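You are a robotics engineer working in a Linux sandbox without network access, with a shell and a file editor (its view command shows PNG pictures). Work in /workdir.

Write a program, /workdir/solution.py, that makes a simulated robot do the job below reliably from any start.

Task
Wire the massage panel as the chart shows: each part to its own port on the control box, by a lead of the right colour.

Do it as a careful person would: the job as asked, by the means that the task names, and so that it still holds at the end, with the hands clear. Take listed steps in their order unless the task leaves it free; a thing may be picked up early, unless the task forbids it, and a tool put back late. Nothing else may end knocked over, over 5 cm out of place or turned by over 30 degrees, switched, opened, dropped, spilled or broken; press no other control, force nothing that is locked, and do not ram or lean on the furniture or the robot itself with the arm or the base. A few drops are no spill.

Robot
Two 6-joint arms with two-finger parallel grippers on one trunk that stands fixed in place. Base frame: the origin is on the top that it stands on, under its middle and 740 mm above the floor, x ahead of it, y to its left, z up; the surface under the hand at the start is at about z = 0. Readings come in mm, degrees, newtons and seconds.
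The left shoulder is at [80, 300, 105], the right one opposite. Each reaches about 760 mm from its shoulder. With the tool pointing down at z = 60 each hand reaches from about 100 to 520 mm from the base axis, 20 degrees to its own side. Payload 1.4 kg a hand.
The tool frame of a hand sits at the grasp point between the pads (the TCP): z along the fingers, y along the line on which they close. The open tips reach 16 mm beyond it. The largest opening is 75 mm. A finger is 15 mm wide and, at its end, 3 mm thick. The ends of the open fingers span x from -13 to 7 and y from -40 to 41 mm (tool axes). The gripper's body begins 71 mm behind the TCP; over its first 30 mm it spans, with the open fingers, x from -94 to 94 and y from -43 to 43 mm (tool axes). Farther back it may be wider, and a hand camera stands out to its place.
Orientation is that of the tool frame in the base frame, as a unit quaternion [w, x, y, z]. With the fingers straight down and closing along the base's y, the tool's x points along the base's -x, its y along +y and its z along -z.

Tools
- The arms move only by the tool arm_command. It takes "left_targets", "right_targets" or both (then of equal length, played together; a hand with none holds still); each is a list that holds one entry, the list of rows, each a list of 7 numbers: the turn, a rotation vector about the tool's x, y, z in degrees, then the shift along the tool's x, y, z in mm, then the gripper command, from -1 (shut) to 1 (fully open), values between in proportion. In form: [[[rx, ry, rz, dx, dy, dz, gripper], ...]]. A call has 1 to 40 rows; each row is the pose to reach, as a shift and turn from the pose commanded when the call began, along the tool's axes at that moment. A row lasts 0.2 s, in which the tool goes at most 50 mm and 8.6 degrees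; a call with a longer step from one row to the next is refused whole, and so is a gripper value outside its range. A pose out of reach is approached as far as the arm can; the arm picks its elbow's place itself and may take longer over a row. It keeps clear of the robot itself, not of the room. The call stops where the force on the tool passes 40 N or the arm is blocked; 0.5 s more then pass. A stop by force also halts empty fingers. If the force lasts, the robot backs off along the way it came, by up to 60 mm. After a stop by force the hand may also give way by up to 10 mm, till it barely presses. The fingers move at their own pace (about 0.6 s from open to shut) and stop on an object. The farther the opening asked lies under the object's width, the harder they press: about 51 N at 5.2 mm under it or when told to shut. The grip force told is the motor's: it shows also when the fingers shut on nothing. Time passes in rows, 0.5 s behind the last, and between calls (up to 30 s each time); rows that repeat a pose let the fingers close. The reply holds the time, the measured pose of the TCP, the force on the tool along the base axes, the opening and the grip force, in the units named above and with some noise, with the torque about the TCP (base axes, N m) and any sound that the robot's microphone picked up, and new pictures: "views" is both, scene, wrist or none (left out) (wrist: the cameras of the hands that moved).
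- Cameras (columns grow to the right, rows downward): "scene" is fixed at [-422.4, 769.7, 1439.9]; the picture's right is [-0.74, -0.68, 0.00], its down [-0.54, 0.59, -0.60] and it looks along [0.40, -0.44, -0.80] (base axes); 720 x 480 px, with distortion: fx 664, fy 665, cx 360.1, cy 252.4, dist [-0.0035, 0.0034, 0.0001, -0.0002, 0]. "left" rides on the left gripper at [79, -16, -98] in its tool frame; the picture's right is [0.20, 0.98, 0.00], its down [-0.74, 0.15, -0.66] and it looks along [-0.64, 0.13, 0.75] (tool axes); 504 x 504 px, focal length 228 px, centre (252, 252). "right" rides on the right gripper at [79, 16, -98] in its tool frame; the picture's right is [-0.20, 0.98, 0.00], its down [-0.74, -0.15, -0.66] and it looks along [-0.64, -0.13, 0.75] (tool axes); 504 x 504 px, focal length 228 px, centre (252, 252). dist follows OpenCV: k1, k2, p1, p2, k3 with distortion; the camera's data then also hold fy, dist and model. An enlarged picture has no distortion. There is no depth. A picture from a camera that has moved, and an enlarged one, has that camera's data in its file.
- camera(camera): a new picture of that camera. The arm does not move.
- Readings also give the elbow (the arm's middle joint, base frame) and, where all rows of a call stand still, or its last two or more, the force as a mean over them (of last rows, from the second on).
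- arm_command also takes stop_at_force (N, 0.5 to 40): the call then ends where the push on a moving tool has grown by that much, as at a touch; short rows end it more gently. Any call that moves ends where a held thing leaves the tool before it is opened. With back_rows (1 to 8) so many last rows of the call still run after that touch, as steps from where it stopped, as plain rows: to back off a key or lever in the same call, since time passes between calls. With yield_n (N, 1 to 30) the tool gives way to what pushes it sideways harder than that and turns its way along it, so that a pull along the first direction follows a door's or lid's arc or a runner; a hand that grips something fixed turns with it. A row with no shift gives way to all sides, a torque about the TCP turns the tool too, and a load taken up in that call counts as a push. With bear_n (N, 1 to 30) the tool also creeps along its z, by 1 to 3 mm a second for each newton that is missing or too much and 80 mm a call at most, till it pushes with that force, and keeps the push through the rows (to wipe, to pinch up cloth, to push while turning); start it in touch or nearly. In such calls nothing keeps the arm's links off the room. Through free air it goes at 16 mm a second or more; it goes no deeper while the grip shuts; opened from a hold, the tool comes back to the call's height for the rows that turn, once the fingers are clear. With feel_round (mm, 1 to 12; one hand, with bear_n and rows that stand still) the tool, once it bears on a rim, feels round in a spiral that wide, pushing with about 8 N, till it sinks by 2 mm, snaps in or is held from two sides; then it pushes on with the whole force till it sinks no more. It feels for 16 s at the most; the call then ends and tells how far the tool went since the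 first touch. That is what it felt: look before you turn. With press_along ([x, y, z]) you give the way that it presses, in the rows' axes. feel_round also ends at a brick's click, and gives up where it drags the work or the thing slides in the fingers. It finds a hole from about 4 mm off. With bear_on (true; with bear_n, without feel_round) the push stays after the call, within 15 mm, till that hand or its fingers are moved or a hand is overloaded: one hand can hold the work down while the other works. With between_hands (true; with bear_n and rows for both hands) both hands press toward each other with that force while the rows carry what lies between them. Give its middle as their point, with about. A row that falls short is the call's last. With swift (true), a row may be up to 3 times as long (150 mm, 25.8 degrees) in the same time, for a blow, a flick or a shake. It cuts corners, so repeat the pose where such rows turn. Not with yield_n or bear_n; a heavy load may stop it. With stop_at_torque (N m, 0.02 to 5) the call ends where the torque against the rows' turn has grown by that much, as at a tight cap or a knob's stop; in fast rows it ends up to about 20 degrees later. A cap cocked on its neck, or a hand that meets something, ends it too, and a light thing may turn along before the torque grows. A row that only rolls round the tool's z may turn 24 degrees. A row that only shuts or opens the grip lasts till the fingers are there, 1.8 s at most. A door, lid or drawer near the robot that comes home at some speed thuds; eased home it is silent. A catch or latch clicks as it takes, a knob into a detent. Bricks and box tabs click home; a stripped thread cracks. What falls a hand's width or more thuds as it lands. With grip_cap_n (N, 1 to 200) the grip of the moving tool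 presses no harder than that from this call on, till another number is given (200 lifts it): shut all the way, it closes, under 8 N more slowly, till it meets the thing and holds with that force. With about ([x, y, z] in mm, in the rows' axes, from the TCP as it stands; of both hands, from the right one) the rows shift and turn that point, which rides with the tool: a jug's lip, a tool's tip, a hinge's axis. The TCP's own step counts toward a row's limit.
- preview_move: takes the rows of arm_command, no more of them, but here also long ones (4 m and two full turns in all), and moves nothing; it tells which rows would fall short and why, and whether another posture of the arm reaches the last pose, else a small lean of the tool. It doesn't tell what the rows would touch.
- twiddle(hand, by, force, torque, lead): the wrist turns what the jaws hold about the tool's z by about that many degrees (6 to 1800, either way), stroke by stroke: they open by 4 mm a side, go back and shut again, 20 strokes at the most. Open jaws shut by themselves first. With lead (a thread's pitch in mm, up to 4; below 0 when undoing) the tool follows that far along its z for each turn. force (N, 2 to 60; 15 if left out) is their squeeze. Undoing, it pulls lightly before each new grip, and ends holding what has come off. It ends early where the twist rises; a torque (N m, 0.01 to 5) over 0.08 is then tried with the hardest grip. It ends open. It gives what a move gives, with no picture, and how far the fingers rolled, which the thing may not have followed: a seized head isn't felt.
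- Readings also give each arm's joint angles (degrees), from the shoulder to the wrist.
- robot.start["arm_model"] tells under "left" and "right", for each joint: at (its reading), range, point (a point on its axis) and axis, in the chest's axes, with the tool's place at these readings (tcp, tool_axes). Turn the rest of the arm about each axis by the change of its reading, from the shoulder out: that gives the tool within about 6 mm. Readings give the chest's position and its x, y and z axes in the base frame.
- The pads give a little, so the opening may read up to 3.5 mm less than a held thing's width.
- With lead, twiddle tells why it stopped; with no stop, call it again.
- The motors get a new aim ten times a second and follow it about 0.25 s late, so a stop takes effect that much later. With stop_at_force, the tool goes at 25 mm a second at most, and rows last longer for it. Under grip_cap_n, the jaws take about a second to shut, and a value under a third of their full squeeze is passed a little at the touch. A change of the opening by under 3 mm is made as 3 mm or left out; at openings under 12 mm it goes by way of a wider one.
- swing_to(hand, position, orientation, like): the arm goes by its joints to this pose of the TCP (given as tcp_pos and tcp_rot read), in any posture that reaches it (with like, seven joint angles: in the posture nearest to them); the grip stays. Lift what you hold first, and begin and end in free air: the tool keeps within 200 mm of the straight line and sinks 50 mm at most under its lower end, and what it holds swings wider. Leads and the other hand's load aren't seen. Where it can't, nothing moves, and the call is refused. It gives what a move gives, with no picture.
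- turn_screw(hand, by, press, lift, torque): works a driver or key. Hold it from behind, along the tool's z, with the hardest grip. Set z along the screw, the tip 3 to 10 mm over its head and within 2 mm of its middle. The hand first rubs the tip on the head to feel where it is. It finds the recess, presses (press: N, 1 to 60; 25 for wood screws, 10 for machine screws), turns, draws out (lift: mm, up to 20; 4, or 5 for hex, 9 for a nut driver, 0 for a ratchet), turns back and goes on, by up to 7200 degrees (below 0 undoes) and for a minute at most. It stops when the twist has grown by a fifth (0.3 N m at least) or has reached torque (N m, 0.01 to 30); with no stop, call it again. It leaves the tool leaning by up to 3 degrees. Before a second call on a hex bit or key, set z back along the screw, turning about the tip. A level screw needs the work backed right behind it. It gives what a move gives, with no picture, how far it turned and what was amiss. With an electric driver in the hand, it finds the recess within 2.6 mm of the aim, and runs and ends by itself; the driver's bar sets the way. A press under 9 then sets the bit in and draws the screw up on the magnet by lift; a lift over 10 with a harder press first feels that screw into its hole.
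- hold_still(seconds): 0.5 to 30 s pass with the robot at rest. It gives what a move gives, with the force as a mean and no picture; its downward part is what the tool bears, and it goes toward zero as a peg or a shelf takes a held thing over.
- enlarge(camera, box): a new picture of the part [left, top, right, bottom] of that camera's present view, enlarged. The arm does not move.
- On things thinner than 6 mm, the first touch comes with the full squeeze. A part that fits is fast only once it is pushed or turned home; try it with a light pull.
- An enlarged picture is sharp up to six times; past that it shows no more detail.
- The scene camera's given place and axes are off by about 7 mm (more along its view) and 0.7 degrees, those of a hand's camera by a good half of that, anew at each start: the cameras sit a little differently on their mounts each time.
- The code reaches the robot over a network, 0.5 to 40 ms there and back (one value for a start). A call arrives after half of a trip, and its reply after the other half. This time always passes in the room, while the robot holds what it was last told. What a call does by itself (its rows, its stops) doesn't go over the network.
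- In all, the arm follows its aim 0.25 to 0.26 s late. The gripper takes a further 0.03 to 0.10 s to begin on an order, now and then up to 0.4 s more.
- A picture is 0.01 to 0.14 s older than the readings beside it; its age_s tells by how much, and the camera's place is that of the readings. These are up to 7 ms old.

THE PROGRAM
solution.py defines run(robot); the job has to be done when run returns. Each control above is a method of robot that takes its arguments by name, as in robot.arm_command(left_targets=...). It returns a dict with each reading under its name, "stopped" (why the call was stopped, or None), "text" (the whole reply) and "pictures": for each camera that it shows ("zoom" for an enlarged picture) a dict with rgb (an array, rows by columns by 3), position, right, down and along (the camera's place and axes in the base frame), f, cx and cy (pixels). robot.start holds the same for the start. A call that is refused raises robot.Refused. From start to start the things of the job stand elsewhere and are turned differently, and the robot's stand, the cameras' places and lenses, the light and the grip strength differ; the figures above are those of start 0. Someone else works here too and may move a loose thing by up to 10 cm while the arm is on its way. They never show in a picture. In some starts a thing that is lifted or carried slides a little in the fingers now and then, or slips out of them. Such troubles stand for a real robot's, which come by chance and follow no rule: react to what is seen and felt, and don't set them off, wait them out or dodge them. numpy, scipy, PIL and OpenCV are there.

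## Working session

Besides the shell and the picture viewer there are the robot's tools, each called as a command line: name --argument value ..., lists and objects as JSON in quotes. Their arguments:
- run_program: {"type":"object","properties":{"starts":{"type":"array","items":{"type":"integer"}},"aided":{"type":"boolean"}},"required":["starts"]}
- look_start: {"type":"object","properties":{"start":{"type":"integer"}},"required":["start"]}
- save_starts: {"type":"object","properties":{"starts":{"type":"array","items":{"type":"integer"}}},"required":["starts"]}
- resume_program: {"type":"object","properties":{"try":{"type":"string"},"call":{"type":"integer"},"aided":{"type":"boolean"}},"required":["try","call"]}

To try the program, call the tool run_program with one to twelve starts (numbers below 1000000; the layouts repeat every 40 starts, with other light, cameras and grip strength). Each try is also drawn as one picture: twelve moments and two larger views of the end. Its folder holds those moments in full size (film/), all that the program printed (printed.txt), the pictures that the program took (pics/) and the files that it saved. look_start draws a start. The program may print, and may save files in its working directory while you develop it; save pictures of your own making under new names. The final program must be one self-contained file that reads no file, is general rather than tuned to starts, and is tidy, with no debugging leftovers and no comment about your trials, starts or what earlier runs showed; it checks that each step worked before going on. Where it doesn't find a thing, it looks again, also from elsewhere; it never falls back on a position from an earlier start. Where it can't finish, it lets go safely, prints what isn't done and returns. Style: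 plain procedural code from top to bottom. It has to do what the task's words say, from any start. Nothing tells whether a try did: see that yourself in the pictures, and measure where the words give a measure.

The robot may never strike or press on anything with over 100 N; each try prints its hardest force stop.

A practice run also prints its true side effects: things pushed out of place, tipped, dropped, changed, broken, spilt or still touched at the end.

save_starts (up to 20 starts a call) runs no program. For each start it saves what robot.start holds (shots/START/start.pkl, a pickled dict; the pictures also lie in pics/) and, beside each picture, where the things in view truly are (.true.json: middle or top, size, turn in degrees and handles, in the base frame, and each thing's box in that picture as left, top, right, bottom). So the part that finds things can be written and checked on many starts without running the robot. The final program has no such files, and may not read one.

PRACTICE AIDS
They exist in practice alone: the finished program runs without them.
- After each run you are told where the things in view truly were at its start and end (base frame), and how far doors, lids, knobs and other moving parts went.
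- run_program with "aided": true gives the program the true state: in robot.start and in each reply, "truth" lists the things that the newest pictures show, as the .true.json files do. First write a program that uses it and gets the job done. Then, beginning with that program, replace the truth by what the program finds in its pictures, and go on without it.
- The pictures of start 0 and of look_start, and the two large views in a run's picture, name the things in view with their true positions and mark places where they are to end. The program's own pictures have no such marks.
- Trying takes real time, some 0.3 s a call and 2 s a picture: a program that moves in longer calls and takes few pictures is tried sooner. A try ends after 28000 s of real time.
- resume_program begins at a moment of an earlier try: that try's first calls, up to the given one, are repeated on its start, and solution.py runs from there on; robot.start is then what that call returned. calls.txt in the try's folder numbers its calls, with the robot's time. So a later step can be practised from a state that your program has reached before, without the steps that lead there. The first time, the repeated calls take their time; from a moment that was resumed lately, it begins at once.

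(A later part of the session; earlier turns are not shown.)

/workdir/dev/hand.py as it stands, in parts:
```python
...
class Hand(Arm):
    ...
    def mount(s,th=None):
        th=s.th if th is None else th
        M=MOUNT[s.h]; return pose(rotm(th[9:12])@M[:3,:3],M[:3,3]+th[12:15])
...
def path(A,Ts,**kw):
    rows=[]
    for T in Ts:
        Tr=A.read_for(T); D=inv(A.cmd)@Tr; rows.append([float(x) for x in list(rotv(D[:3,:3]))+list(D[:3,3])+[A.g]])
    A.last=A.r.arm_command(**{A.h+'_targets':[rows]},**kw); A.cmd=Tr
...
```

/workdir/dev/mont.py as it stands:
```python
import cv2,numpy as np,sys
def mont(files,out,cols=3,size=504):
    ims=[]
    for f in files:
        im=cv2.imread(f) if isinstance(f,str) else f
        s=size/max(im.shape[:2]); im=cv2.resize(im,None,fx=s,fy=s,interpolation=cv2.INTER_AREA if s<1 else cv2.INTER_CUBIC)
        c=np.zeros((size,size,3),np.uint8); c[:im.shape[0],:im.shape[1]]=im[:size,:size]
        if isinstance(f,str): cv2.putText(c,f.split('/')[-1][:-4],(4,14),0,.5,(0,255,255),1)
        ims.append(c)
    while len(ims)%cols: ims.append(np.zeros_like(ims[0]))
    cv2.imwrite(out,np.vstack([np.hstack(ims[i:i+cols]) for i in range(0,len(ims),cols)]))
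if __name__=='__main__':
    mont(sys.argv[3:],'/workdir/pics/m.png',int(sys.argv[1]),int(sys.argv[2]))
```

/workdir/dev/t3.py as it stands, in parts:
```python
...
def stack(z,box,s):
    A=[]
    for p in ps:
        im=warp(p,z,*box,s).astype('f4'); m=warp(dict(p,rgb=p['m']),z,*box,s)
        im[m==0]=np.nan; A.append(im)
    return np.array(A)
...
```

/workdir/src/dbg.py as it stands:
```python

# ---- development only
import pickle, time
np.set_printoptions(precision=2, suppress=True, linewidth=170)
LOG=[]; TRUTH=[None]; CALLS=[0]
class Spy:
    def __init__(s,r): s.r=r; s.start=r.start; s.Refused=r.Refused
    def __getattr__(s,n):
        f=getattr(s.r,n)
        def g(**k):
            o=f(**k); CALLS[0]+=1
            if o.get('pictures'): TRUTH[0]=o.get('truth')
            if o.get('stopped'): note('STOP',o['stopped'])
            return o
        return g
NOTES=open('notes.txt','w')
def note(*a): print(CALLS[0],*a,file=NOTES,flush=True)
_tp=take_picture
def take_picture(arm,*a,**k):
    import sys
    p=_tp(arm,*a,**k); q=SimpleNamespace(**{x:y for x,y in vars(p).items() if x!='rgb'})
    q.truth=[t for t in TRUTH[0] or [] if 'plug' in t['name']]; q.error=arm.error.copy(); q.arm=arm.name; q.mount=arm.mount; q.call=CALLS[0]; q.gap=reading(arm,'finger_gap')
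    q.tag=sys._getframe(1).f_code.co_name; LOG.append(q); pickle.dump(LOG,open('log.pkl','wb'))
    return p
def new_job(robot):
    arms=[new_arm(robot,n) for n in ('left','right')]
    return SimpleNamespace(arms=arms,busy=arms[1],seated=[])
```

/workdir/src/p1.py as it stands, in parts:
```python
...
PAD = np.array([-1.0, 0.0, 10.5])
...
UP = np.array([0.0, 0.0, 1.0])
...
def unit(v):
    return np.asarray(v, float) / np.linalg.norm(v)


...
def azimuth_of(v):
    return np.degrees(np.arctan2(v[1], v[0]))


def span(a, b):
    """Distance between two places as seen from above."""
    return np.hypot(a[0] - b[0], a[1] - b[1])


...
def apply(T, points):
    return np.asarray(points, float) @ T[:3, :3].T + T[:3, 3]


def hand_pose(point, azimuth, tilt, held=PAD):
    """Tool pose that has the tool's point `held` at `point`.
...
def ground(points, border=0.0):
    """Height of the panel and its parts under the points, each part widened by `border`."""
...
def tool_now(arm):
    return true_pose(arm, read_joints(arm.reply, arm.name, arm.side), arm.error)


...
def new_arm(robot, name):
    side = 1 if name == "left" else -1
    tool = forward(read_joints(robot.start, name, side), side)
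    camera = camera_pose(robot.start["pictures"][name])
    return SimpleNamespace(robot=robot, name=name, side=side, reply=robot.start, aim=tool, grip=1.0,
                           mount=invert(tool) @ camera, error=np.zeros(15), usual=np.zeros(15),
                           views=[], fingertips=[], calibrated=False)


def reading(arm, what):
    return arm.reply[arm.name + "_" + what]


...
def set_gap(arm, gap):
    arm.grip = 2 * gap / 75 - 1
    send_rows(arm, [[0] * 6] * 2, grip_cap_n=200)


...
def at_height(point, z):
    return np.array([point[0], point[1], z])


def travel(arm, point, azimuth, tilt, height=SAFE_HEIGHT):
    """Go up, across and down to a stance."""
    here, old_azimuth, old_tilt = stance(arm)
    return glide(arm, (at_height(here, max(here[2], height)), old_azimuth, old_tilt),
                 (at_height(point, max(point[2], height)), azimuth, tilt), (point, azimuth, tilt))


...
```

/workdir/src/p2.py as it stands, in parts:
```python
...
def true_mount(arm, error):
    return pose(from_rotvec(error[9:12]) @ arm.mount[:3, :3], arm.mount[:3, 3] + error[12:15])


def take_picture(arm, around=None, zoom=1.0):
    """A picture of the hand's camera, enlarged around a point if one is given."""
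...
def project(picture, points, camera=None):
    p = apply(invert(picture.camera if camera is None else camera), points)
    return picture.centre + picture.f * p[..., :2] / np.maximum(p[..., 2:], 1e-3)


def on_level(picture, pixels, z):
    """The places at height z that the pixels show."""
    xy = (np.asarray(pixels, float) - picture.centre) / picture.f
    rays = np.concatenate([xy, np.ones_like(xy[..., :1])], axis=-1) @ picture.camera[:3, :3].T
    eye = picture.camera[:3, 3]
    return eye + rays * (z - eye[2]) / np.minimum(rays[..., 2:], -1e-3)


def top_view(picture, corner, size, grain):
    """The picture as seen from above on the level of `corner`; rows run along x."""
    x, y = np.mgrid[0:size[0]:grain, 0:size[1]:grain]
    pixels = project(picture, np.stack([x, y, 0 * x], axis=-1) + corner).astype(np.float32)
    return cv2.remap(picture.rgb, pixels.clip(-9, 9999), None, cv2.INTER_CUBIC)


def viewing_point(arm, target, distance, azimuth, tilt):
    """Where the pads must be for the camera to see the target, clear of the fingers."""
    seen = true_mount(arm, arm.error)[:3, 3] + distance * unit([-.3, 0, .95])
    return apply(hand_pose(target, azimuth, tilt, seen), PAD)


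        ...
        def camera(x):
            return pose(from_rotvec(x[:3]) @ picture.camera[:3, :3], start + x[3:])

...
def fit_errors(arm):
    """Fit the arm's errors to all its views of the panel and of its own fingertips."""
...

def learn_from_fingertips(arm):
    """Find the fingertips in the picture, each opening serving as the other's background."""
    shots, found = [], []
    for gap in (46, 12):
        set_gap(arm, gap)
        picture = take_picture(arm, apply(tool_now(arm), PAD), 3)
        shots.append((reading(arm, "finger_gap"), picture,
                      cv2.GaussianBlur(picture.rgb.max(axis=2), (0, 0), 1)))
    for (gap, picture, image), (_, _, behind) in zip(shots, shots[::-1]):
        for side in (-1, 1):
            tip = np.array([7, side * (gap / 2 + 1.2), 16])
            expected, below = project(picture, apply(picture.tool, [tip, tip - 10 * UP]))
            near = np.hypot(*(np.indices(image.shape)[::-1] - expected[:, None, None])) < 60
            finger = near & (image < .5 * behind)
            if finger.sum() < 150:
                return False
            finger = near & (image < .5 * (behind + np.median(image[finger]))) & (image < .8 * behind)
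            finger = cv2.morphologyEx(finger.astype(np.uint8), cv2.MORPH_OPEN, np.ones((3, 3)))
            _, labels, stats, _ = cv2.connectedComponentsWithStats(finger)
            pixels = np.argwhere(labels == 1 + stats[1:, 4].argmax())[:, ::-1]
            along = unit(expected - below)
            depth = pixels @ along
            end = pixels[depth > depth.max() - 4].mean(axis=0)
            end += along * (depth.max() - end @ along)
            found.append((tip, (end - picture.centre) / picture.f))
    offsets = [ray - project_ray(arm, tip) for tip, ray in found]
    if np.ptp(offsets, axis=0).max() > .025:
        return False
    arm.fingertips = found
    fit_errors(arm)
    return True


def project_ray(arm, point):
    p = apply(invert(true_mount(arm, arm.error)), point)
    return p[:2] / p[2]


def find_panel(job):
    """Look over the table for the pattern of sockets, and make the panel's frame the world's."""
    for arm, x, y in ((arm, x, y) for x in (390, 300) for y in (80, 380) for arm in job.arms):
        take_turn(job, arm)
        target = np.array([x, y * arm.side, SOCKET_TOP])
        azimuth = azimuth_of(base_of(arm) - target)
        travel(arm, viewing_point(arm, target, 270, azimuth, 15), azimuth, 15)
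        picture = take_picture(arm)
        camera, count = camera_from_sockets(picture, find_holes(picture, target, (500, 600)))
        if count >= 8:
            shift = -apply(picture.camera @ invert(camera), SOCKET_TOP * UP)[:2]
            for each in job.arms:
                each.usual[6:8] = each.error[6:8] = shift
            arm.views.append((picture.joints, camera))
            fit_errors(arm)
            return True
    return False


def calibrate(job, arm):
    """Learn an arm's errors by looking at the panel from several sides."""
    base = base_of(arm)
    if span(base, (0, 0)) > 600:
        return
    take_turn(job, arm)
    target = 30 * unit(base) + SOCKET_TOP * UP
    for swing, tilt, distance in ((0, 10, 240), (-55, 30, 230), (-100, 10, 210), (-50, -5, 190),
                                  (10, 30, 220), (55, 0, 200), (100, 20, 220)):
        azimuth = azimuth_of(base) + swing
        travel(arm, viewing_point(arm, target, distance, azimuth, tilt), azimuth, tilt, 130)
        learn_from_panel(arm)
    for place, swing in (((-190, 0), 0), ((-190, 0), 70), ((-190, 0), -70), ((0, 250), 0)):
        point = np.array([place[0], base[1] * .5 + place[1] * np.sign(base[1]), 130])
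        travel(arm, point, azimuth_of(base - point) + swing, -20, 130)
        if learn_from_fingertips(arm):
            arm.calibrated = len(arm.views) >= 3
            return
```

View /workdir/pics/m.png

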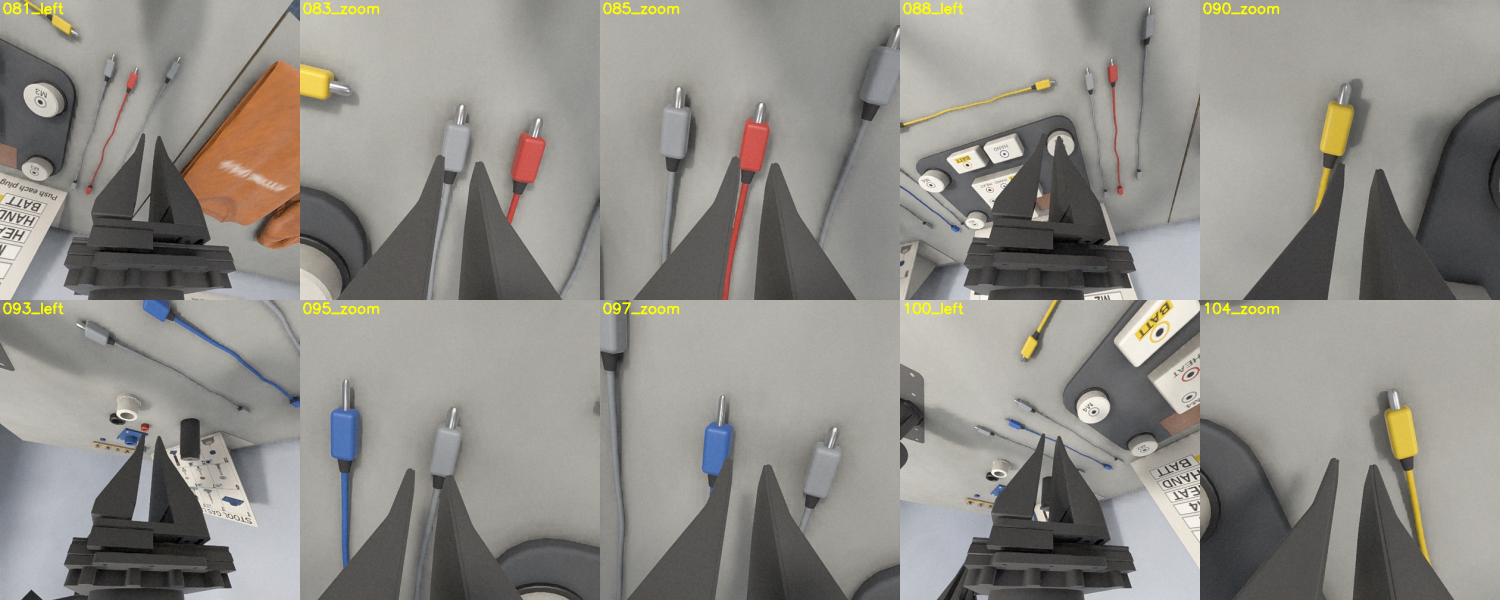

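```bash
cd /workdir; cat > src/off.py <<'E'
import sys,glob,pickle,os
sys.path.insert(0,'/workdir/dev')
from mont import mont
for _f in ('p1','p2','p3','p4'):
    if os.path.exists(f'/workdir/src/{_f}.py'): exec(compile(open(f'/workdir/src/{_f}.py').read(),_f,'exec'))
np.set_printoptions(precision=2, suppress=True, linewidth=170)
def load(run):
    L=pickle.load(open(f'/workdir/runs/{run}/log.pkl','rb'))
    fs=sorted((f for f in glob.glob(f'/workdir/runs/{run}/pics/*.png') if '/000_' not in f and 'scene' not in f),key=lambda f:int(f.split('/')[-1].split('_')[0]))[-len(L):]
    assert len(fs)==len(L),(len(fs),len(L))
    for p,f in zip(L,fs): p.file=f
    return L
def px(p):
    p.rgb=cv2.imread(p.file)[...,::-1].astype('f4'); return p
def bgr(p): return np.ascontiguousarray((255*(px(p).rgb[...,::-1]/255)**.8).astype('u1'))
E
cat > src/t.py <<'E'
exec(open('/workdir/src/off.py').read())
L=[p for p in load('018_start2') if p.tag=='learn_from_fingertips' and p.arm=='right']
ims=[]
for p in L[:4]:
    im=bgr(p)
    for s in (-1,1):
        u=project(p,apply(p.tool,[7,s*(p.gap/2+1.2),16])); cv2.circle(im,tuple(u.astype(int)),60,(0,0,255),1)
    ims.append(im)
mont(ims,'/workdir/pics/m.png',4,350)
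E
python3 src/t.py
```

```text
(no output)
```

View /workdir/pics/m.png

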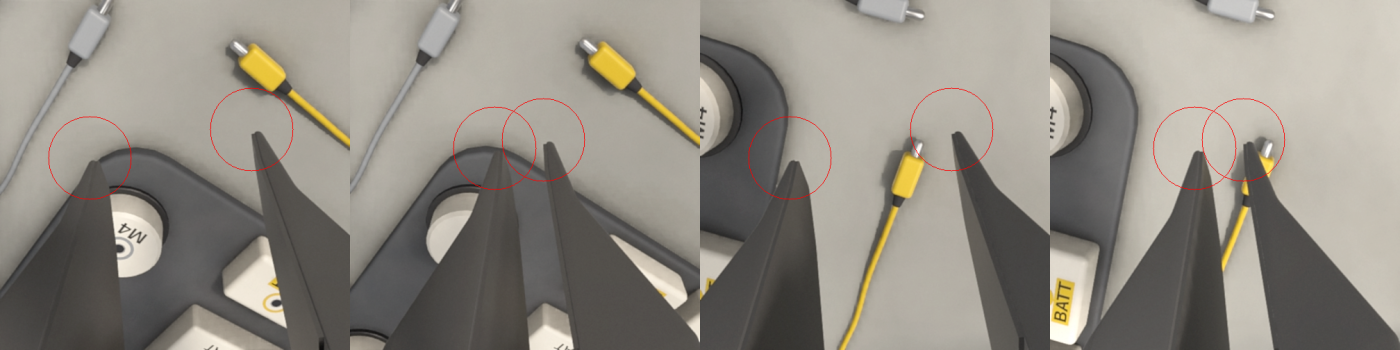

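```bash
cd /workdir; python3 - <<'E'
import re
s=open('src/p2.py').read()
a=s.index('def learn_from_fingertips'); b=s.index('def find_panel')
s=s[:a]+'''def learn_from_fingertips(arm):
    """Find the fingertips in the picture, each opening serving as the other's background."""
    shots, found, offsets = [], [], []
    for gap in (50, 20):
        set_gap(arm, gap)
        picture = take_picture(arm, apply(tool_now(arm), PAD), 3)
        shots.append((reading(arm, "finger_gap"), picture,
                      cv2.GaussianBlur(picture.rgb.max(axis=2), (0, 0), 1)))
    for (gap, picture, image), (_, _, behind) in zip(shots, shots[::-1]):
        for side in (-1, 1):
            tip = np.array([7, side * (gap / 2 + 1.2), 16])
            expected, below = project(picture, apply(picture.tool, [tip, tip - 10 * UP]))
            near = np.hypot(*(np.indices(image.shape)[::-1] - expected[:, None, None])) < 50
            changed = near & (image < .8 * behind)
            if changed.sum() < 150:
                return False
            finger = changed & (image < .5 * (behind + np.median(image[changed])))
            finger = cv2.morphologyEx(finger.astype(np.uint8), cv2.MORPH_OPEN, np.ones((3, 3)))
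            _, labels, stats, _ = cv2.connectedComponentsWithStats(finger)
            if len(stats) < 2:
                return False
            pixels = np.argwhere(labels == 1 + stats[1:, 4].argmax())[:, ::-1]
            along = unit(expected - below)
            depth = pixels @ along
            end = pixels[depth > depth.max() - 4].mean(axis=0)
            end += along * (depth.max() - end @ along)
            found.append((tip, (end - picture.centre) / picture.f))
            offsets.append(end - expected)
    if np.ptp(offsets, axis=0).max() > 14:
        return False
    arm.fingertips = found
    fit_errors(arm)
    return True


'''+s[b:]
a=s.index('    for place, swing in (((-190')
s=s[:a]+'''    for x, y in ((-150, 290), (-60, 290), (-210, 60), (-210, 200), (0, 330)):
        table = np.array([x, y * np.sign(base[1]), 0])
        azimuth = azimuth_of(base - table)
        travel(arm, viewing_point(arm, table, 260, azimuth, -10, PAD), azimuth, -10, 130)
        if learn_from_fingertips(arm):
            arm.calibrated = len(arm.views) >= 3
            return


'''
s=s.replace('''def viewing_point(arm, target, distance, azimuth, tilt):
    """Where the pads must be for the camera to see the target, clear of the fingers."""
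    seen = true_mount(arm, arm.error)[:3, 3] + distance * unit([-.3, 0, .95])
    return apply(hand_pose(target, azimuth, tilt, seen), PAD)''','''def viewing_point(arm, target, distance, azimuth, tilt, past=(40, 0, 25)):
    """Where the pads must be for the camera to see the target beyond the tool's point `past`."""
    eye = arm.mount[:3, 3]
    return apply(hand_pose(target, azimuth, tilt, eye + distance * unit(past - eye)), PAD)''')
open('src/p2.py','w').write(s)
E
cat > src/t.py <<'E'
exec(open('/workdir/src/off.py').read())
L=[p for p in load('018_start2') if p.tag=='run' and p.f>300]
ims=[]
for p,uv in zip((L[0],L[1],L[2],L[3]),((157,145),(155,145),(137,130),(45,130))):
    px(p); c=on_level(p,np.array(uv)*504/300,6)
    print(c, p.camera[:3,3]-c)
    v=top_view(p,c-[32,16,0],(64,32),.1).clip(0,255)[...,::-1].astype('u1').copy()
    for k in range(0,640,20): cv2.line(v,(0,k),(12 if k%100 else 30,k),(255,0,0))
    for k in range(0,320,20): cv2.line(v,(k,0),(k,12 if k%100 else 30),(255,0,0))
    ims.append(v)
p=L[2]; c=on_level(p,np.array((137,130))*504/300,6); ims[2]=top_view(p,c-[16,32,0],(32,64),.1).clip(0,255)[...,::-1].astype('u1').transpose(1,0,2)
cv2.imwrite('/workdir/pics/m.png',np.hstack(ims))
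E
python3 src/t.py
```

```text
[-173.13  223.34    6.  ] [-47.68 -17.8  164.29]
[-172.62  262.14    6.  ] [-47.39 -19.1  161.44]
[-187.73  148.37    6.  ] [ -6.02  39.42 163.84]
[-168.63 -274.43    6.  ] [-55.94  55.04 164.35]
```

View /workdir/pics/m.png

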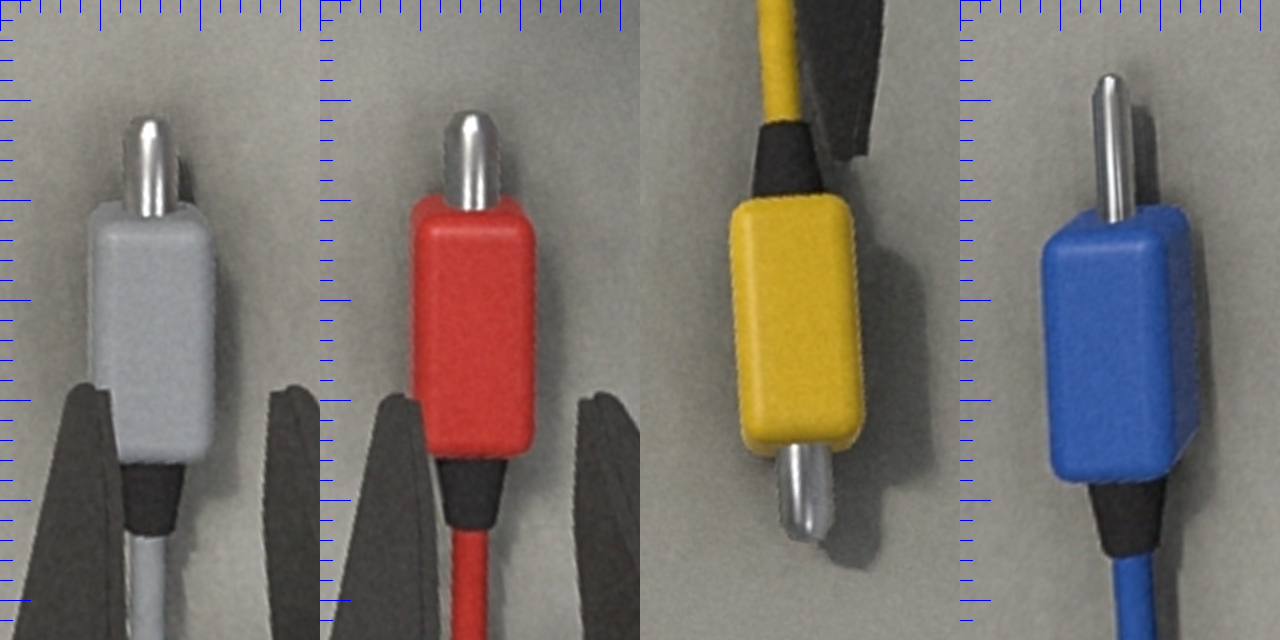

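```bash
cd /workdir/src; cat > p3.py <<'E'
# ---------------------------------------------------------------- seeing plugs

# A plug's place is the middle of its body (24 mm long, 12 mm square); its axis points to the pin.
BODY_HALF, RELIEF_END = 12.0, -20.0
PINS = {"grey": (10, 2.75), "red": (10, 2.75), "yellow": (10, 2.75), "blue": (14, 1.75)}
# Body colours against the table's, as log ratios: red to blue, green to the other two.
TINTS = {"grey": (-.12, -.02), "red": (1.25, -.6), "yellow": (1.5, .55), "blue": (-1.3, 0)}


def nose(colour):
    """From the middle of a plug's body to the end of its pin."""
    return BODY_HALF + PINS[colour][0]


def plug_axis(azimuth, pitch):
    a, p = np.radians(azimuth), np.radians(pitch)
    return np.stack([np.cos(p) * np.cos(a), np.cos(p) * np.sin(a), -np.sin(p)], axis=-1)


def plug_outline(colour):
    """Points on a plug's outline. Each row: along the axis, across it, in depth, outward along
    the picture of the axis, whether it is on the body's side, the outward normal, a weight."""
    tip, pin = nose(colour), PINS[colour][1]
    rows = [(tip, u * pin, .6 * pin, 0, 0, 0, 1, 1.5) for u in (-.3, 0, .3)]
    rows += [(-10, u, -4, -2, 0, 0, -1, 1) for u in (-4, -2, 0, 2, 4)]
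    rows += [(RELIEF_END, u, -2.3, 0, 0, 0, -1, 1) for u in (-1, 0, 1)]
    for side in (-1, 1):
        rows += [(s, 0, 0, 0, side, side, 0, 1) for s in np.linspace(-9, 9, 7)]
        rows += [(s, side * pin, 0, 0, 0, side, 0, 1) for s in np.linspace(15.5, tip - 2.5, 4)]
        rows += [(s, side * (5.25 + s / 7.3), 0, 0, 0, side, 0, .7) for s in (-15.5, -17, -18.5)]
        rows += [(s, side * 1.75, 0, 0, 0, side, 0, .5) for s in (-22, -25)]
        rows += [(10, side * u, 4, 2, 0, 0, 1, 1) for u in (3.6, 4.3)]
    return np.array(rows, float).T


def features(picture, blur):
    """Log brightness and two tints per pixel, the tints taken against the pale surroundings."""
    red, green, blue = np.log(cv2.GaussianBlur(picture.rgb, (0, 0), blur) + 8).transpose(2, 0, 1)
    image = np.dstack([np.maximum(red, np.maximum(green, blue)), red - blue, green - (red + blue) / 2])
    sample = image[::4, ::4].reshape(-1, 3)
    sample = sample[np.abs(sample[:, 1:]).max(axis=1) < .6]
    image[..., 1:] -= np.median(sample[sample[:, 0] >= np.percentile(sample[:, 0], 60), 1:], axis=0)
    return image


def plug_scores(picture, image, colour, centres, axes, slack, flats=None):
    """How well each guess at a plug fits the picture: edges along its outline, and its colours."""
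    def normed(v):
        return v / (np.linalg.norm(v, axis=-1, keepdims=True) + 1e-9)

    def dot(a, b):
        return (a * b).sum(axis=-1, keepdims=True)

    def look(points):
        pixels = project(picture, points).astype(np.float32).clip(-9, 9999)
        return cv2.remap(image, pixels, None, cv2.INTER_LINEAR, borderMode=cv2.BORDER_REPLICATE)

    def place(*terms):
        return sum(np.atleast_2d(amount)[..., None] * way[:, None] for amount, way in terms)

    sight = normed(centres - picture.camera[:3, 3])
    across = normed(np.cross(axes, sight))
    along = np.cross(sight, across)
    deep = np.cross(across, axes)
    deep *= np.where(dot(deep, along) < 0, -1, 1)
    flats = normed(np.cross(UP, axes)) if flats is None else flats
    square = np.abs(dot(flats, across)).clip(0, 1)
    half_width = 2 + 4 * (square + np.sqrt(1 - square ** 2))
    s, u, t, k, on_side, out_u, out_k, weight = plug_outline(colour)
    edge = centres[:, None] + place((s, axes), (u + on_side * half_width, across), (t, deep), (k, along))
    step = slack * place((out_u, across), (out_k, along))
    contrast = np.linalg.norm((look(edge + step) - look(edge - step)) * [1, 2, 2], axis=-1)
    edges = np.log1p(np.minimum(contrast, 1.5) / .15) @ weight / weight.sum()

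    body = look(centres[:, None] + place(([-7, -7, 0, 0, 7, 7], axes), ([-2.5, 2.5] * 3, across)))
    relief = look(centres[:, None] + place(([-16.5, -18], axes), ([-1, -1], deep)))
    tint = np.array(TINTS[colour])
    off_colour = np.linalg.norm(body[..., 1:] - tint, axis=-1) / (.2 + .45 * np.linalg.norm(tint))
    blotchy = body[..., 0].std(axis=1)
    darker = np.clip(body[..., 0].mean(axis=1) - relief[..., 0].mean(axis=1), -1, .8)
    return edges - .6 * np.minimum(off_colour ** 2, 2).mean(axis=1) - .7 * blotchy + .5 * darker


def climb(score, start, spread, rounds=12, tries=250):
    """The best parameters near `start`, by sampling ever closer around the best ones."""
    noise = np.random.default_rng(0).standard_normal((rounds, tries, len(start)))
    middle, shape = np.array(start, float), np.diag(np.array(spread, float))
    for draws in noise:
        guesses = middle + draws @ shape.T
        best = guesses[np.argsort(-score(guesses))[:tries // 8]]
        away = best - middle
        shape = np.linalg.cholesky(.8 * away.T @ away / len(best) + .2 * shape @ shape.T)
        middle = best.mean(axis=0)
    return middle, score(middle[None])[0]


def resting_height(points, pitch):
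    """Height of the body's middle when a plug rests there with its pin pitched down."""
    p = np.radians(pitch)
    return ground(points) + np.maximum(6 * np.cos(p) + 10 * np.abs(np.sin(p)),
                                       21 * np.sin(p) + 2.5 * np.cos(p))


def fit_lying_plug(picture, image, colour, centre, azimuth, pitch, slack, spread):
    sight = centre - picture.camera[:3, 3]
    sight /= -sight[2]

    def centres(x):
        return centre + x[:, :3] * [1, 1, 0] - x[:, 2:3] * sight

    def score(x):
        afloat = centres(x)[:, 2] - resting_height(centres(x), x[:, 4])
        fit = plug_scores(picture, image, colour, centres(x), plug_axis(x[:, 3], x[:, 4]), slack)
        return (fit - .04 * np.log1p((afloat / 2) ** 2) - .002 * np.minimum(afloat, 0) ** 2
                - .03 * ((x[:, 4] - pitch) / 12) ** 2)

    x, fit = climb(score, [0, 0, 0, azimuth, pitch], [spread, spread, 2 * spread, 4 * spread, 5])
    return SimpleNamespace(centre=centres(x[None])[0], azimuth=x[3] % 360, pitch=x[4], fit=fit)


def behind_hand(arm, picture, points):
    """Which of the points are hidden by the fingers or lie outside the picture."""
    hidden = np.zeros(picture.rgb.shape[:2], np.uint8)
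    half = reading(arm, "finger_gap") / 2
    for side in (-1, 1):
        finger = [(x, side * (half + y), z) for x, y, z in (
            (7, 0, 16), (7, 3, 16), (-8, 0, 16), (-8, 3, 16), (7, 30, -45), (7, 0, -70),
            (7, 30, -70), (-97, 0, -48), (-97, 30, -48))]
        corners = project(picture, apply(picture.tool, finger)).astype(np.int32)
        cv2.fillConvexPoly(hidden, cv2.convexHull(corners), 1)
    pixels = project(picture, points).astype(np.float32).clip(-9, 9999).reshape(-1, 1, 2)
    return cv2.remap(hidden, pixels, None, cv2.INTER_NEAREST, borderValue=1).ravel() > 0


def find_plugs(arm, picture, colour, middle, radius, pitch):
    """The plugs of a colour that lie around `middle`, found from their black strain reliefs."""
    corner = at_height(np.asarray(middle[:2]) - radius, 10.0)
    view = np.log(top_view(picture, corner, (2 * radius, 2 * radius), 1).max(axis=2).clip(0) + 8)
    disc = cv2.getStructuringElement(cv2.MORPH_ELLIPSE, (13, 13))
    view = cv2.GaussianBlur(view, (0, 0), 1.3)
    spots = cv2.morphologyEx(view, cv2.MORPH_CLOSE, disc) - view
    peaks = np.argwhere((spots == cv2.dilate(spots, np.ones((7, 7)))) & (spots > .2))
    places = corner + np.pad(peaks[np.argsort(-spots[tuple(peaks.T)])], ((0, 0), (0, 1)))
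    places = places[~behind_hand(arm, picture, places)][:80]
    if not len(places):
        return []
    pixels = project(picture, places)
    for _ in range(2):
        places = on_level(picture, pixels, ground(places)[:, None] + 7 + .45 * pitch)

    per_mm = picture.f / np.linalg.norm(picture.camera[:3, 3] - middle)
    coarse, fine = features(picture, 1.2 * per_mm), features(picture, max(.7 * per_mm, .6))
    azimuths = np.tile(np.arange(0, 360, 7.5), 2)
    axes, lengths = plug_axis(azimuths, pitch + 0 * azimuths), np.repeat([15.5, 18], 48)[:, None]
    guesses = []
    for place in places:
        scores = plug_scores(picture, coarse, colour, place + lengths * axes, axes, 1.6)
        guesses.append((scores.max(), (place + lengths * axes)[scores.argmax()], azimuths[scores.argmax()]))
    plugs = []
    for _, centre, azimuth in sorted(guesses, key=lambda guess: -guess[0])[:8]:
        plug = fit_lying_plug(picture, fine, colour, centre, azimuth, pitch, .9, 1.2)
        if not behind_hand(arm, picture, plug.centre)[0]:
            plugs.append(plug)
    plugs.sort(key=lambda plug: -plug.fit)
    return [plug for i, plug in enumerate(plugs)
            if plug.fit > PLUG_FIT and all(span(plug.centre, p.centre) > 12 for p in plugs[:i])]


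PLUG_FIT = .5
E
cat >> off.py <<'E'
def fake(p): return SimpleNamespace(name=p.arm,reply={p.arm+'_finger_gap':p.gap})
def draw(im,p,colour,c,axis,col=(0,255,0)):
    n=unit(np.cross(axis,c-p.camera[:3,3])); r=PINS[colour][1]; t=nose(colour)
    h=[(t,r*.6),(t-2,r),(12,r),(12,6),(-12,6),(-12,3.6),(-20,2.5)]
    P=[c+s*axis+u*n for s,u in h]+[c+s*axis-u*n for s,u in h[::-1]]
    cv2.polylines(im,[(project(p,np.array(P))*16).astype('i4')],True,col,1,cv2.LINE_AA,4)
E
cat > t.py <<'E'
exec(open('/workdir/src/off.py').read())
import time
ims=[]
for run,C in (('018_start2',(416.,68,0)),('018_start19',(381.,386,0))):
  for p in [p for p in load(run) if p.tag=='run']:
    im=bgr(p); mid=on_level(p,[252,252] if p.f>300 else [252,150],6); out=[]; t0=time.time()
    for col in TINTS:
        for q in find_plugs(fake(p),p,col,mid,60 if p.f>300 else 170,0):
            tr=[np.array(t['centre'])-C-q.centre-(PINS[col][0]-8)/2*plug_axis(q.azimuth,0) for t in p.truth if col in t['name']]
            e=min(tr,key=np.linalg.norm) if tr else None
            out.append('%s %.2f p%d %s'%(col[0],q.fit,q.pitch,e.round(0).astype(int) if e is not None and np.linalg.norm(e)<15 else '?')); draw(im,p,col,q.centre,plug_axis(q.azimuth,q.pitch),(0,255,0) if q.fit>1 else (0,0,255))
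    print(p.file[-12:-4],'%.1fs'%(time.time()-t0),' | '.join(out)); ims.append(im)
mont(ims,'/workdir/pics/m.png',5,300)
E
python3 t.py
```

```text
081_left 1.3s g 1.61 p-2 ? | g 1.42 p0 [ 6 -4  0] | g 1.40 p4 [ 6 -2  0] | g 1.35 p-10 ? | g 1.32 p-4 ? | g 1.13 p-12 ? | r 2.06 p1 [ 6 -3  0] | r 1.41 p-10 ? | r 1.16 p-1 ? | r 1.03 p4 ? | r 0.95 p-2 ? | y 2.29 p-10 ? | y 1.24 p0 ? | y 1.17 p1 ? | y 1.17 p5 ? | y 1.11 p-3 ? | b 1.17 p-16 ? | b 0.88 p0 ?
083_zoom 1.0s g 1.38 p0 [ 5 -3  0] | g 0.95 p-11 ? | g 0.87 p-8 ? | r 2.15 p-5 [ 4 -3  0] | r 0.98 p-4 ? | y 1.79 p-4 ? | y 1.30 p-5 ? | b 0.96 p-5 ? | b 0.74 p-5 ?
085_zoom 1.1s g 1.53 p-10 [ 5 -3 -1] | g 1.40 p1 [ 4 -4  0] | g 1.28 p5 ? | g 1.11 p4 ? | g 1.09 p-3 ? | g 0.92 p7 ? | r 2.17 p-5 [ 5 -4  0] | y 1.32 p-4 ? | b 0.98 p-6 ?
088_left 1.4s g 1.35 p-11 ? | g 1.32 p0 [ 3 -5  0] | g 1.24 p6 ? | g 1.20 p-6 ? | g 1.03 p2 ? | r 2.06 p0 [ 3 -5  0] | r 1.19 p-5 ? | y 2.10 p-5 ? | y 1.25 p0 ? | b 0.91 p-1 ? | b 0.90 p-6 ?
090_zoom 1.0s g 1.24 p4 ? | g 1.18 p17 ? | g 1.07 p-4 ? | g 0.74 p7 ? | r 1.21 p0 ? | y 2.27 p-2 ? | b 1.02 p-2 ?
093_left 1.3s g 1.39 p6 [ 2 10 -1] | g 0.95 p3 [-7  9 -1] | g 0.93 p-3 ? | g 0.70 p7 ? | r 1.65 p5 ? | r 1.52 p13 ? | y 0.93 p5 ? | y 0.83 p13 ? | b 1.73 p2 [1 8 0] | b 0.69 p-3 ?
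095_zoom 1.0s g 1.46 p-3 [2 3 0] | g 1.07 p-9 ? | g 0.95 p7 ? | r 0.94 p0 ? | y 0.94 p0 ? | b 2.15 p0 [1 5 0]
097_zoom 0.7s g 1.43 p-3 [2 3 0] | g 0.89 p9 ? | r 0.66 p12 ? | y 0.66 p12 ? | b 1.76 p17 [-3  5 -3]
100_left 1.3s g 1.54 p12 ? | g 1.43 p-10 ? | g 1.18 p5 [ 2  8 -1] | r 1.26 p5 ? | r 0.67 p-7 ? | r 0.65 p5 ? | y 2.20 p5 ? | y 1.26 p4 ? | y 1.09 p2 ? | b 1.67 p0 ? | b 1.00 p18 ? | b 0.55 p-3 ?
104_zoom 1.0s g 1.05 p-5 ? | g 0.97 p1 ? | g 0.89 p3 ? | g 0.82 p-9 ? | g 0.76 p2 ? | r 1.30 p-1 ? | y 2.34 p-1 ? | b 1.05 p-10 ?
043_left 1.3s g 1.41 p0 [ 0 -1  0] | g 1.32 p0 [ 0 -4  0] | g 1.11 p0 ? | g 1.10 p-1 ? | g 1.04 p-1 ? | g 0.93 p3 ? | r 2.18 p0 [ 0 -3  0] | r 1.35 p-2 ? | r 1.31 p8 ? | r 1.16 p8 ? | y 1.44 p-1 ? | y 1.41 p8 ? | y 1.35 p0 ? | y 1.28 p8 ? | y 1.14 p-4 ? | b 0.98 p-1 ? | b 0.51 p6 ?
046_zoom 1.0s g 1.35 p-5 [ 2 -1  0] | g 0.94 p10 ? | g 0.76 p-8 ? | r 2.16 p0 [ 2 -2  0] | y 1.32 p0 ? | b 0.95 p0 ?
048_zoom 1.0s g 1.48 p-2 [1 0 0] | g 1.04 p0 ? | g 1.03 p0 ? | g 0.91 p10 [ 1 -3 -2] | r 1.65 p36 [ 4 -1 -8] | y 0.81 p36 ?
051_left 1.2s g 1.30 p-7 ? | g 1.26 p-5 ? | g 1.17 p11 ? | g 1.15 p-4 ? | r 1.08 p4 ? | y 2.07 p2 ? | b 0.86 p0 ?
055_zoom 0.7s g 1.20 p4 ? | g 0.91 p-7 ? | g 0.90 p-14 ? | r 0.68 p35 ? | y 1.75 p35 ? | y 0.65 p18 ? | b 0.52 p37 ?
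059_left 1.1s g 1.41 p2 [ 4 -1  0] | g 1.14 p0 ? | g 1.08 p7 ? | g 1.02 p6 ? | r 1.36 p-12 ? | r 0.71 p-1 ? | y 2.36 p-12 ? | y 0.71 p-1 ? | b 1.93 p-1 ? | b 1.15 p-15 ?
061_zoom 0.8s g 0.91 p0 ? | g 0.61 p9 [ 4 -8 -2] | r 0.95 p27 ? | y 2.00 p27 ? | b 0.63 p18 ?
063_zoom 1.0s g 1.05 p-3 ? | g 1.02 p-2 ? | g 0.97 p10 [ 3  1 -1] | g 0.78 p2 ? | r 0.97 p1 ? | y 0.97 p1 ? | b 2.15 p1 ?
066_left 1.3s g 1.31 p-16 ? | g 1.29 p0 [3 0 0] | g 1.19 p3 ? | g 1.18 p-7 ? | g 1.08 p-10 ? | g 0.87 p0 ? | r 1.11 p3 ? | y 1.95 p2 ? | y 0.77 p-5 ? | y 0.73 p2 ? | b 0.79 p2 ?
070_zoom 1.0s g 1.29 p-5 ? | g 1.23 p4 ? | g 0.95 p4 ? | g 0.89 p-2 ? | g 0.81 p14 ? | r 1.35 p-1 ? | y 2.29 p-1 ? | b 1.04 p-2 ?
```

View /workdir/pics/m.png

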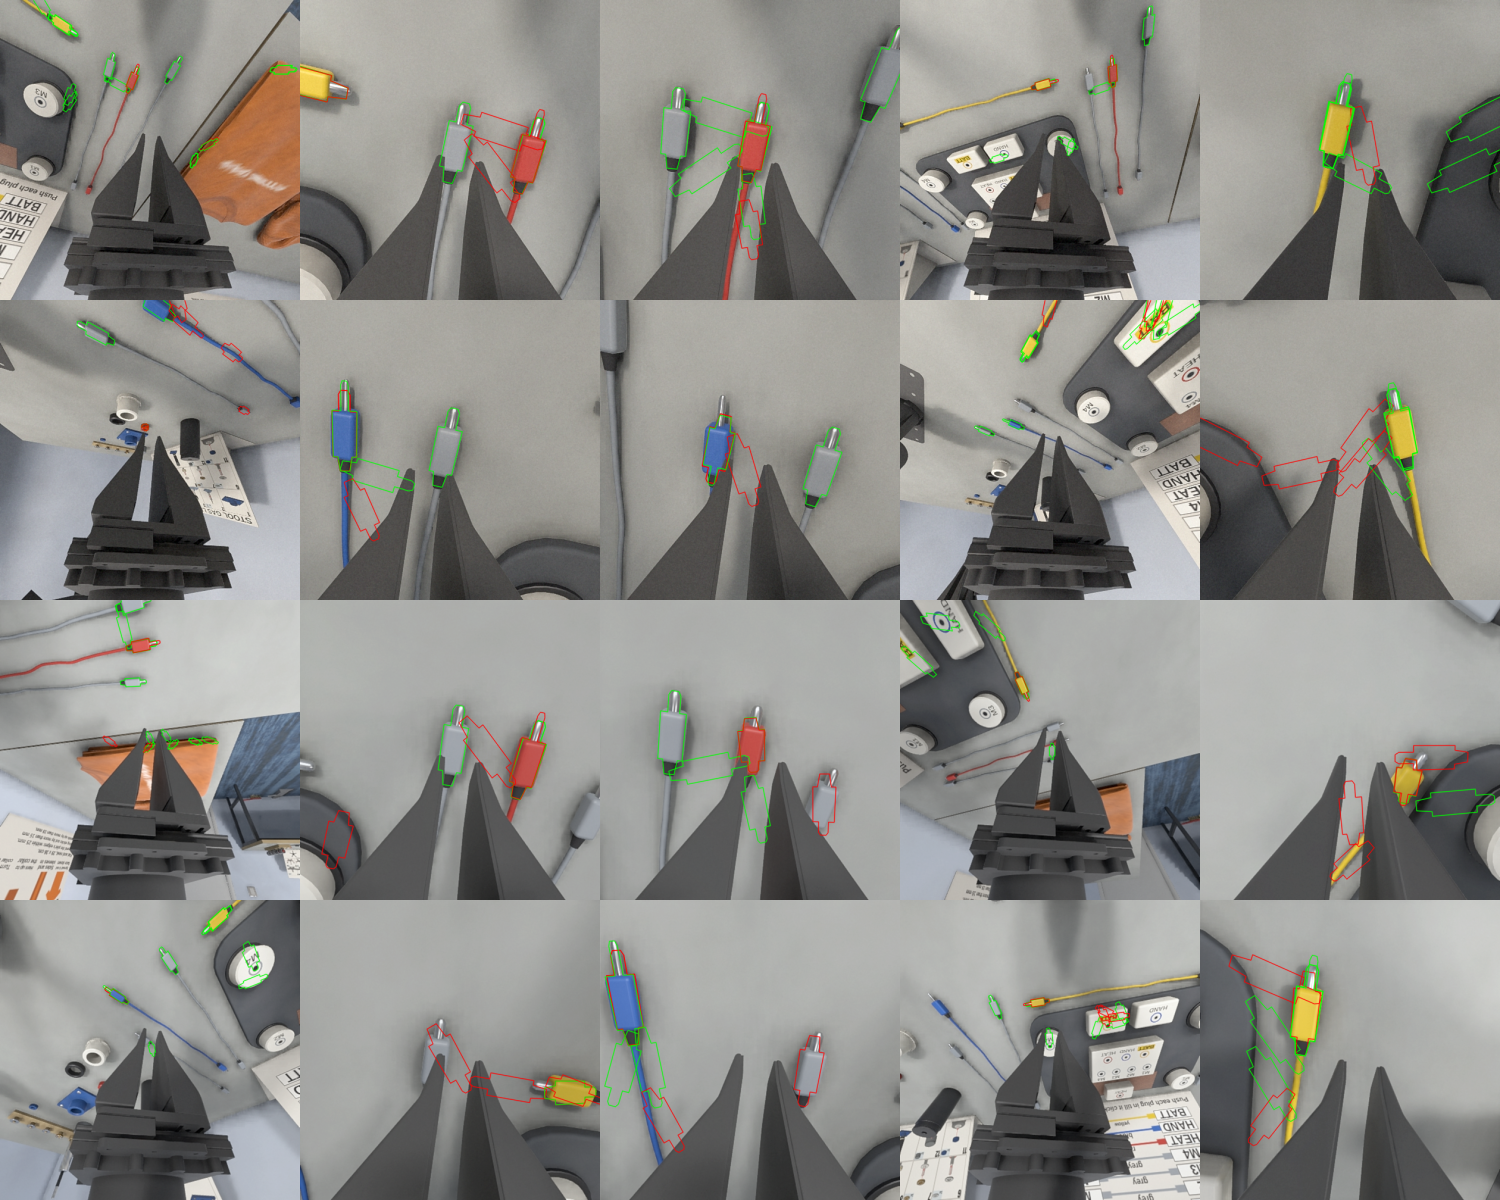

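```bash
cd /workdir/src; cat > t.py <<'E'
exec(open('/workdir/src/off.py').read())
import json
# tints at the true plugs in the saved start pictures and the views
for run,C in (('018_start2',(416.,68,0)),('018_start19',(381.,386,0))):
  out={c:[] for c in TINTS}
  for p in [p for p in load(run) if p.tag=='run']:
    px(p); mid=on_level(p,[252,252] if p.f>300 else [252,150],6); im=features(p,1.5); ref=np.percentile(im[::4,::4,0],80)
    for col in TINTS:
        for q in find_plugs(fake(p),p,col,mid,60 if p.f>300 else 170,0):
            tr=[np.linalg.norm(np.array(t['centre'])-C-q.centre) for t in p.truth if col in t['name']]
            if (col!='grey' and q.fit>1.9) or (col=='grey' and tr and min(tr)<9 and q.fit>1.25):
                u=project(p,q.centre).astype(int); out[col].append(im[u[1],u[0]]-[ref,0,0])
  for c in out: print(run,c,len(out[c]),np.mean(out[c],0),np.std(out[c],0))
  p=px([p for p in load(run) if p.tag=='learn_from_panel'][1]); im=features(p,2); ref=np.percentile(im[::4,::4,0],80)
  for nm,P in (('panel',(0,110,10)),('panel',(-70,0,10)),('box',(-45,20,36)),('table',(-150,0,0))):
    u=project(p,np.array(P,float)).astype(int).clip(0,503); print(nm,im[u[1],u[0]]-[ref,0,0])
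E
python3 t.py
```

```text
018_start2 grey 8 [-0.16 -0.1  -0.02] [0.11 0.02 0.  ]
018_start2 red 4 [ 0.14  1.04 -0.48] [0.08 0.05 0.01]
018_start2 yellow 5 [0.29 1.28 0.48] [0.02 0.07 0.03]
018_start2 blue 1 [ 0.07 -1.02 -0.08] [0. 0. 0.]
panel [-0.94 -0.09 -0.03]
panel [-0.95 -0.08 -0.02]
box [0.22 0.11 0.03]
table [-0.12 -0.    0.  ]
018_start19 grey 6 [-0.03 -0.09 -0.02] [0.04 0.   0.  ]
018_start19 red 2 [ 0.1   1.05 -0.47] [0.01 0.01 0.  ]
018_start19 yellow 5 [0.21 1.3  0.48] [0.07 0.07 0.03]
018_start19 blue 2 [ 0.08 -1.   -0.08] [0.02 0.01 0.  ]
panel [-0.84 -0.1  -0.02]
panel [-1.03 -0.06 -0.01]
box [-0.02  0.02  0.01]
table [-0.65 -0.    0.01]
```

```bash
cd /workdir/src; python3 - <<'E'
s=open('p3.py').read()
s=s.replace('''TINTS = {"grey": (-.12, -.02), "red": (1.25, -.6), "yellow": (1.5, .55), "blue": (-1.3, 0)}''','''TINTS = {"grey": (-.1, -.02), "red": (1.05, -.48), "yellow": (1.3, .48), "blue": (-1, -.08)}
GOOD_FIT = .62''').replace('''

PLUG_FIT = .5
''','\n\n').replace('PLUG_FIT','GOOD_FIT')
a=s.index('def features'); b=s.index('def plug_scores')
s=s[:a]+s[b:]
a=s.index('    step = slack *'); b=s.index('def climb')
s=s[:a]+'''    def contrast(step):
        return np.linalg.norm((look(edge + step) - look(edge - step)) * [1, 2.5, 2.5], axis=-1)

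    sharp = (contrast(slack * place((out_u, across), (out_k, along)))
             - .6 * contrast(slack * place((out_k, across), (out_u, along)))).clip(0)
    sharp /= sharp + .2
    groups = (on_side < 0, on_side > 0, s > 14, (s < 0) & (on_side == 0))
    weakest = np.min([sharp[:, group].mean(axis=1) for group in groups], axis=0)

    body = look(centres[:, None] + place((np.repeat([-8, -4, 0, 4, 8], 2), axes), ([-2.5, 2.5] * 5, across)))
    relief = look(centres[:, None] + place(([-16.5, -18], axes), ([-1, -1], deep)))
    tint = np.array(TINTS[colour])
    off_colour = np.linalg.norm(body[..., 1:] - tint, axis=-1) / (.07 + .45 * np.linalg.norm(tint))
    darker = np.clip(body[..., 0].mean(axis=1) - relief[..., 0].mean(axis=1), -.5, .7)
    return (.7 * sharp @ weight / weight.sum() + .4 * weakest + .3 * darker
            - .25 * np.minimum(off_colour ** 2, 2).mean(axis=1) - .4 * body[..., 0].std(axis=1))


'''+s[b:]
s=s.replace('''    edge = centres[:, None] + place((s, axes), (u + on_side * half_width, across), (t, deep), (k, along))
''','''    edge = centres[:, None] + place((s, axes), (u + on_side * half_width, across), (t, deep), (k, along))

''')
s=s.replace('''(fit - .04 * np.log1p((afloat / 2) ** 2) - .002 * np.minimum(afloat, 0) ** 2
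                - .03 * ((x[:, 4] - pitch) / 12) ** 2)''','''(fit - .015 * np.log1p((afloat / 2) ** 2) - .001 * np.minimum(afloat, 0) ** 2
                - .012 * ((x[:, 4] - pitch) / 12) ** 2)''')
s=s.replace('''    coarse, fine = features(picture, 1.2 * per_mm), features(picture, max(.7 * per_mm, .6))''','''    coarse, fine = (features(picture, max(mm * per_mm, .5)) - arm.table for mm in (1.2, .6))''')
open('p3.py','w').write(s)
s=open('p2.py').read()
s=s.replace('''def viewing_point''','''def features(picture, blur):
    """Per pixel, the log of the brightness, of red over blue, and of green over the other two."""
    smooth = cv2.GaussianBlur(picture.rgb, (0, 0), blur)
    red, green, blue = np.log(smooth + 8).transpose(2, 0, 1)
    return np.dstack([np.log(smooth.max(axis=2) + 8), red - blue, green - (red + blue) / 2])


def viewing_point''')
s=s.replace('''    arm.fingertips = found
''','''    arm.fingertips = found
    arm.table = np.median(features(picture, 2)[:len(image) // 2], axis=(0, 1))
''')
open('p2.py','w').write(s)
s=open('p1.py').read()
s=s.replace("views=[], fingertips=[], calibrated","views=[], fingertips=[], table=None, calibrated")
open('p1.py','w').write(s)
s=open('dbg.py').read()
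s=s.replace("q.mount=arm.mount;","q.mount=arm.mount; q.table=arm.table;")
open('dbg.py','w').write(s)
s=open('off.py').read()
s=s.replace("reply={p.arm+'_finger_gap':p.gap})","reply={p.arm+'_finger_gap':p.gap},table=getattr(p,'table',None),mount=p.mount,error=p.error)")
open('off.py','w').write(s)
E
cat > t.py <<'E'
exec(open('/workdir/src/off.py').read())
import time
GOOD_FIT=.4
for run,C in (('018_start2',(411.,70,0)),('018_start19',(379.,387,0))):
  L=load(run); tab=np.median(features(px([p for p in L if p.tag=='run'][1]),2)[:200],axis=(0,1))
  for p in [p for p in L if p.tag=='run']:
    p.table=tab; im=bgr(p); mid=on_level(p,[252,252] if p.f>300 else [252,150],6); out=[]; t0=time.time()
    for col in TINTS:
        for q in find_plugs(fake(p),p,col,mid,60 if p.f>300 else 170,0):
            tr=[np.array(t['centre'])-C-q.centre-(PINS[col][0]-8)/2*plug_axis(q.azimuth,0) for t in p.truth if col in t['name']]
            e=min(tr,key=np.linalg.norm) if tr else None
            out.append('%s %.2f%s'%(col[0],q.fit,'' if e is not None and np.linalg.norm(e)<15 else '?'))
    print(p.file[-12:-4],'%.1fs'%(time.time()-t0),' | '.join(out))
E
python3 t.py
```

```text
081_left 2.0s g 0.72 | g 0.72 | g 0.56? | g 0.42? | r 0.90 | r 0.45? | y 0.93? | y 0.51? | y 0.47? | y 0.41? | y 0.40? | b 0.48?
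083_zoom 1.6s g 0.70 | r 0.89
085_zoom 1.6s g 0.78 | g 0.63 | r 0.90 | y 0.40?
088_left 2.0s g 0.68 | g 0.66 | g 0.44? | g 0.41? | r 0.89 | r 0.40? | y 0.90?
090_zoom 1.6s g 0.46? | g 0.46? | g 0.40? | r 0.46? | y 0.96?
093_left 1.8s g 0.73 | g 0.49 | r 0.68? | r 0.64?
095_zoom 1.5s g 0.77 | r 0.42? | y 0.42? | b 0.94
097_zoom 1.2s g 0.76 | b 0.76
100_left 2.0s g 0.64 | g 0.60 | g 0.43? | g 0.41? | y 0.88? | b 0.70?
104_zoom 1.6s g 0.52? | r 0.52? | y 1.02? | b 0.41?
043_left 2.1s g 0.69 | g 0.54 | r 0.90 | r 0.47? | r 0.42? | r 0.41? | y 0.57? | y 0.51? | y 0.51? | y 0.50? | y 0.48? | y 0.44?
046_zoom 1.7s g 0.70 | r 0.89
048_zoom 1.8s g 0.75 | g 0.43 | r 0.62
051_left 2.2s g 0.41? | y 0.87?
055_zoom 1.4s g 0.43? | y 0.66?
059_left 1.9s g 0.73 | g 0.48? | r 0.45? | y 0.95? | b 0.90? | b 0.44?
061_zoom 1.3s y 0.76?
063_zoom 1.8s g 0.49? | g 0.45 | b 0.95?
066_left 1.9s g 0.69 | y 0.79?
070_zoom 1.5s g 0.49? | r 0.49? | y 0.99?
```

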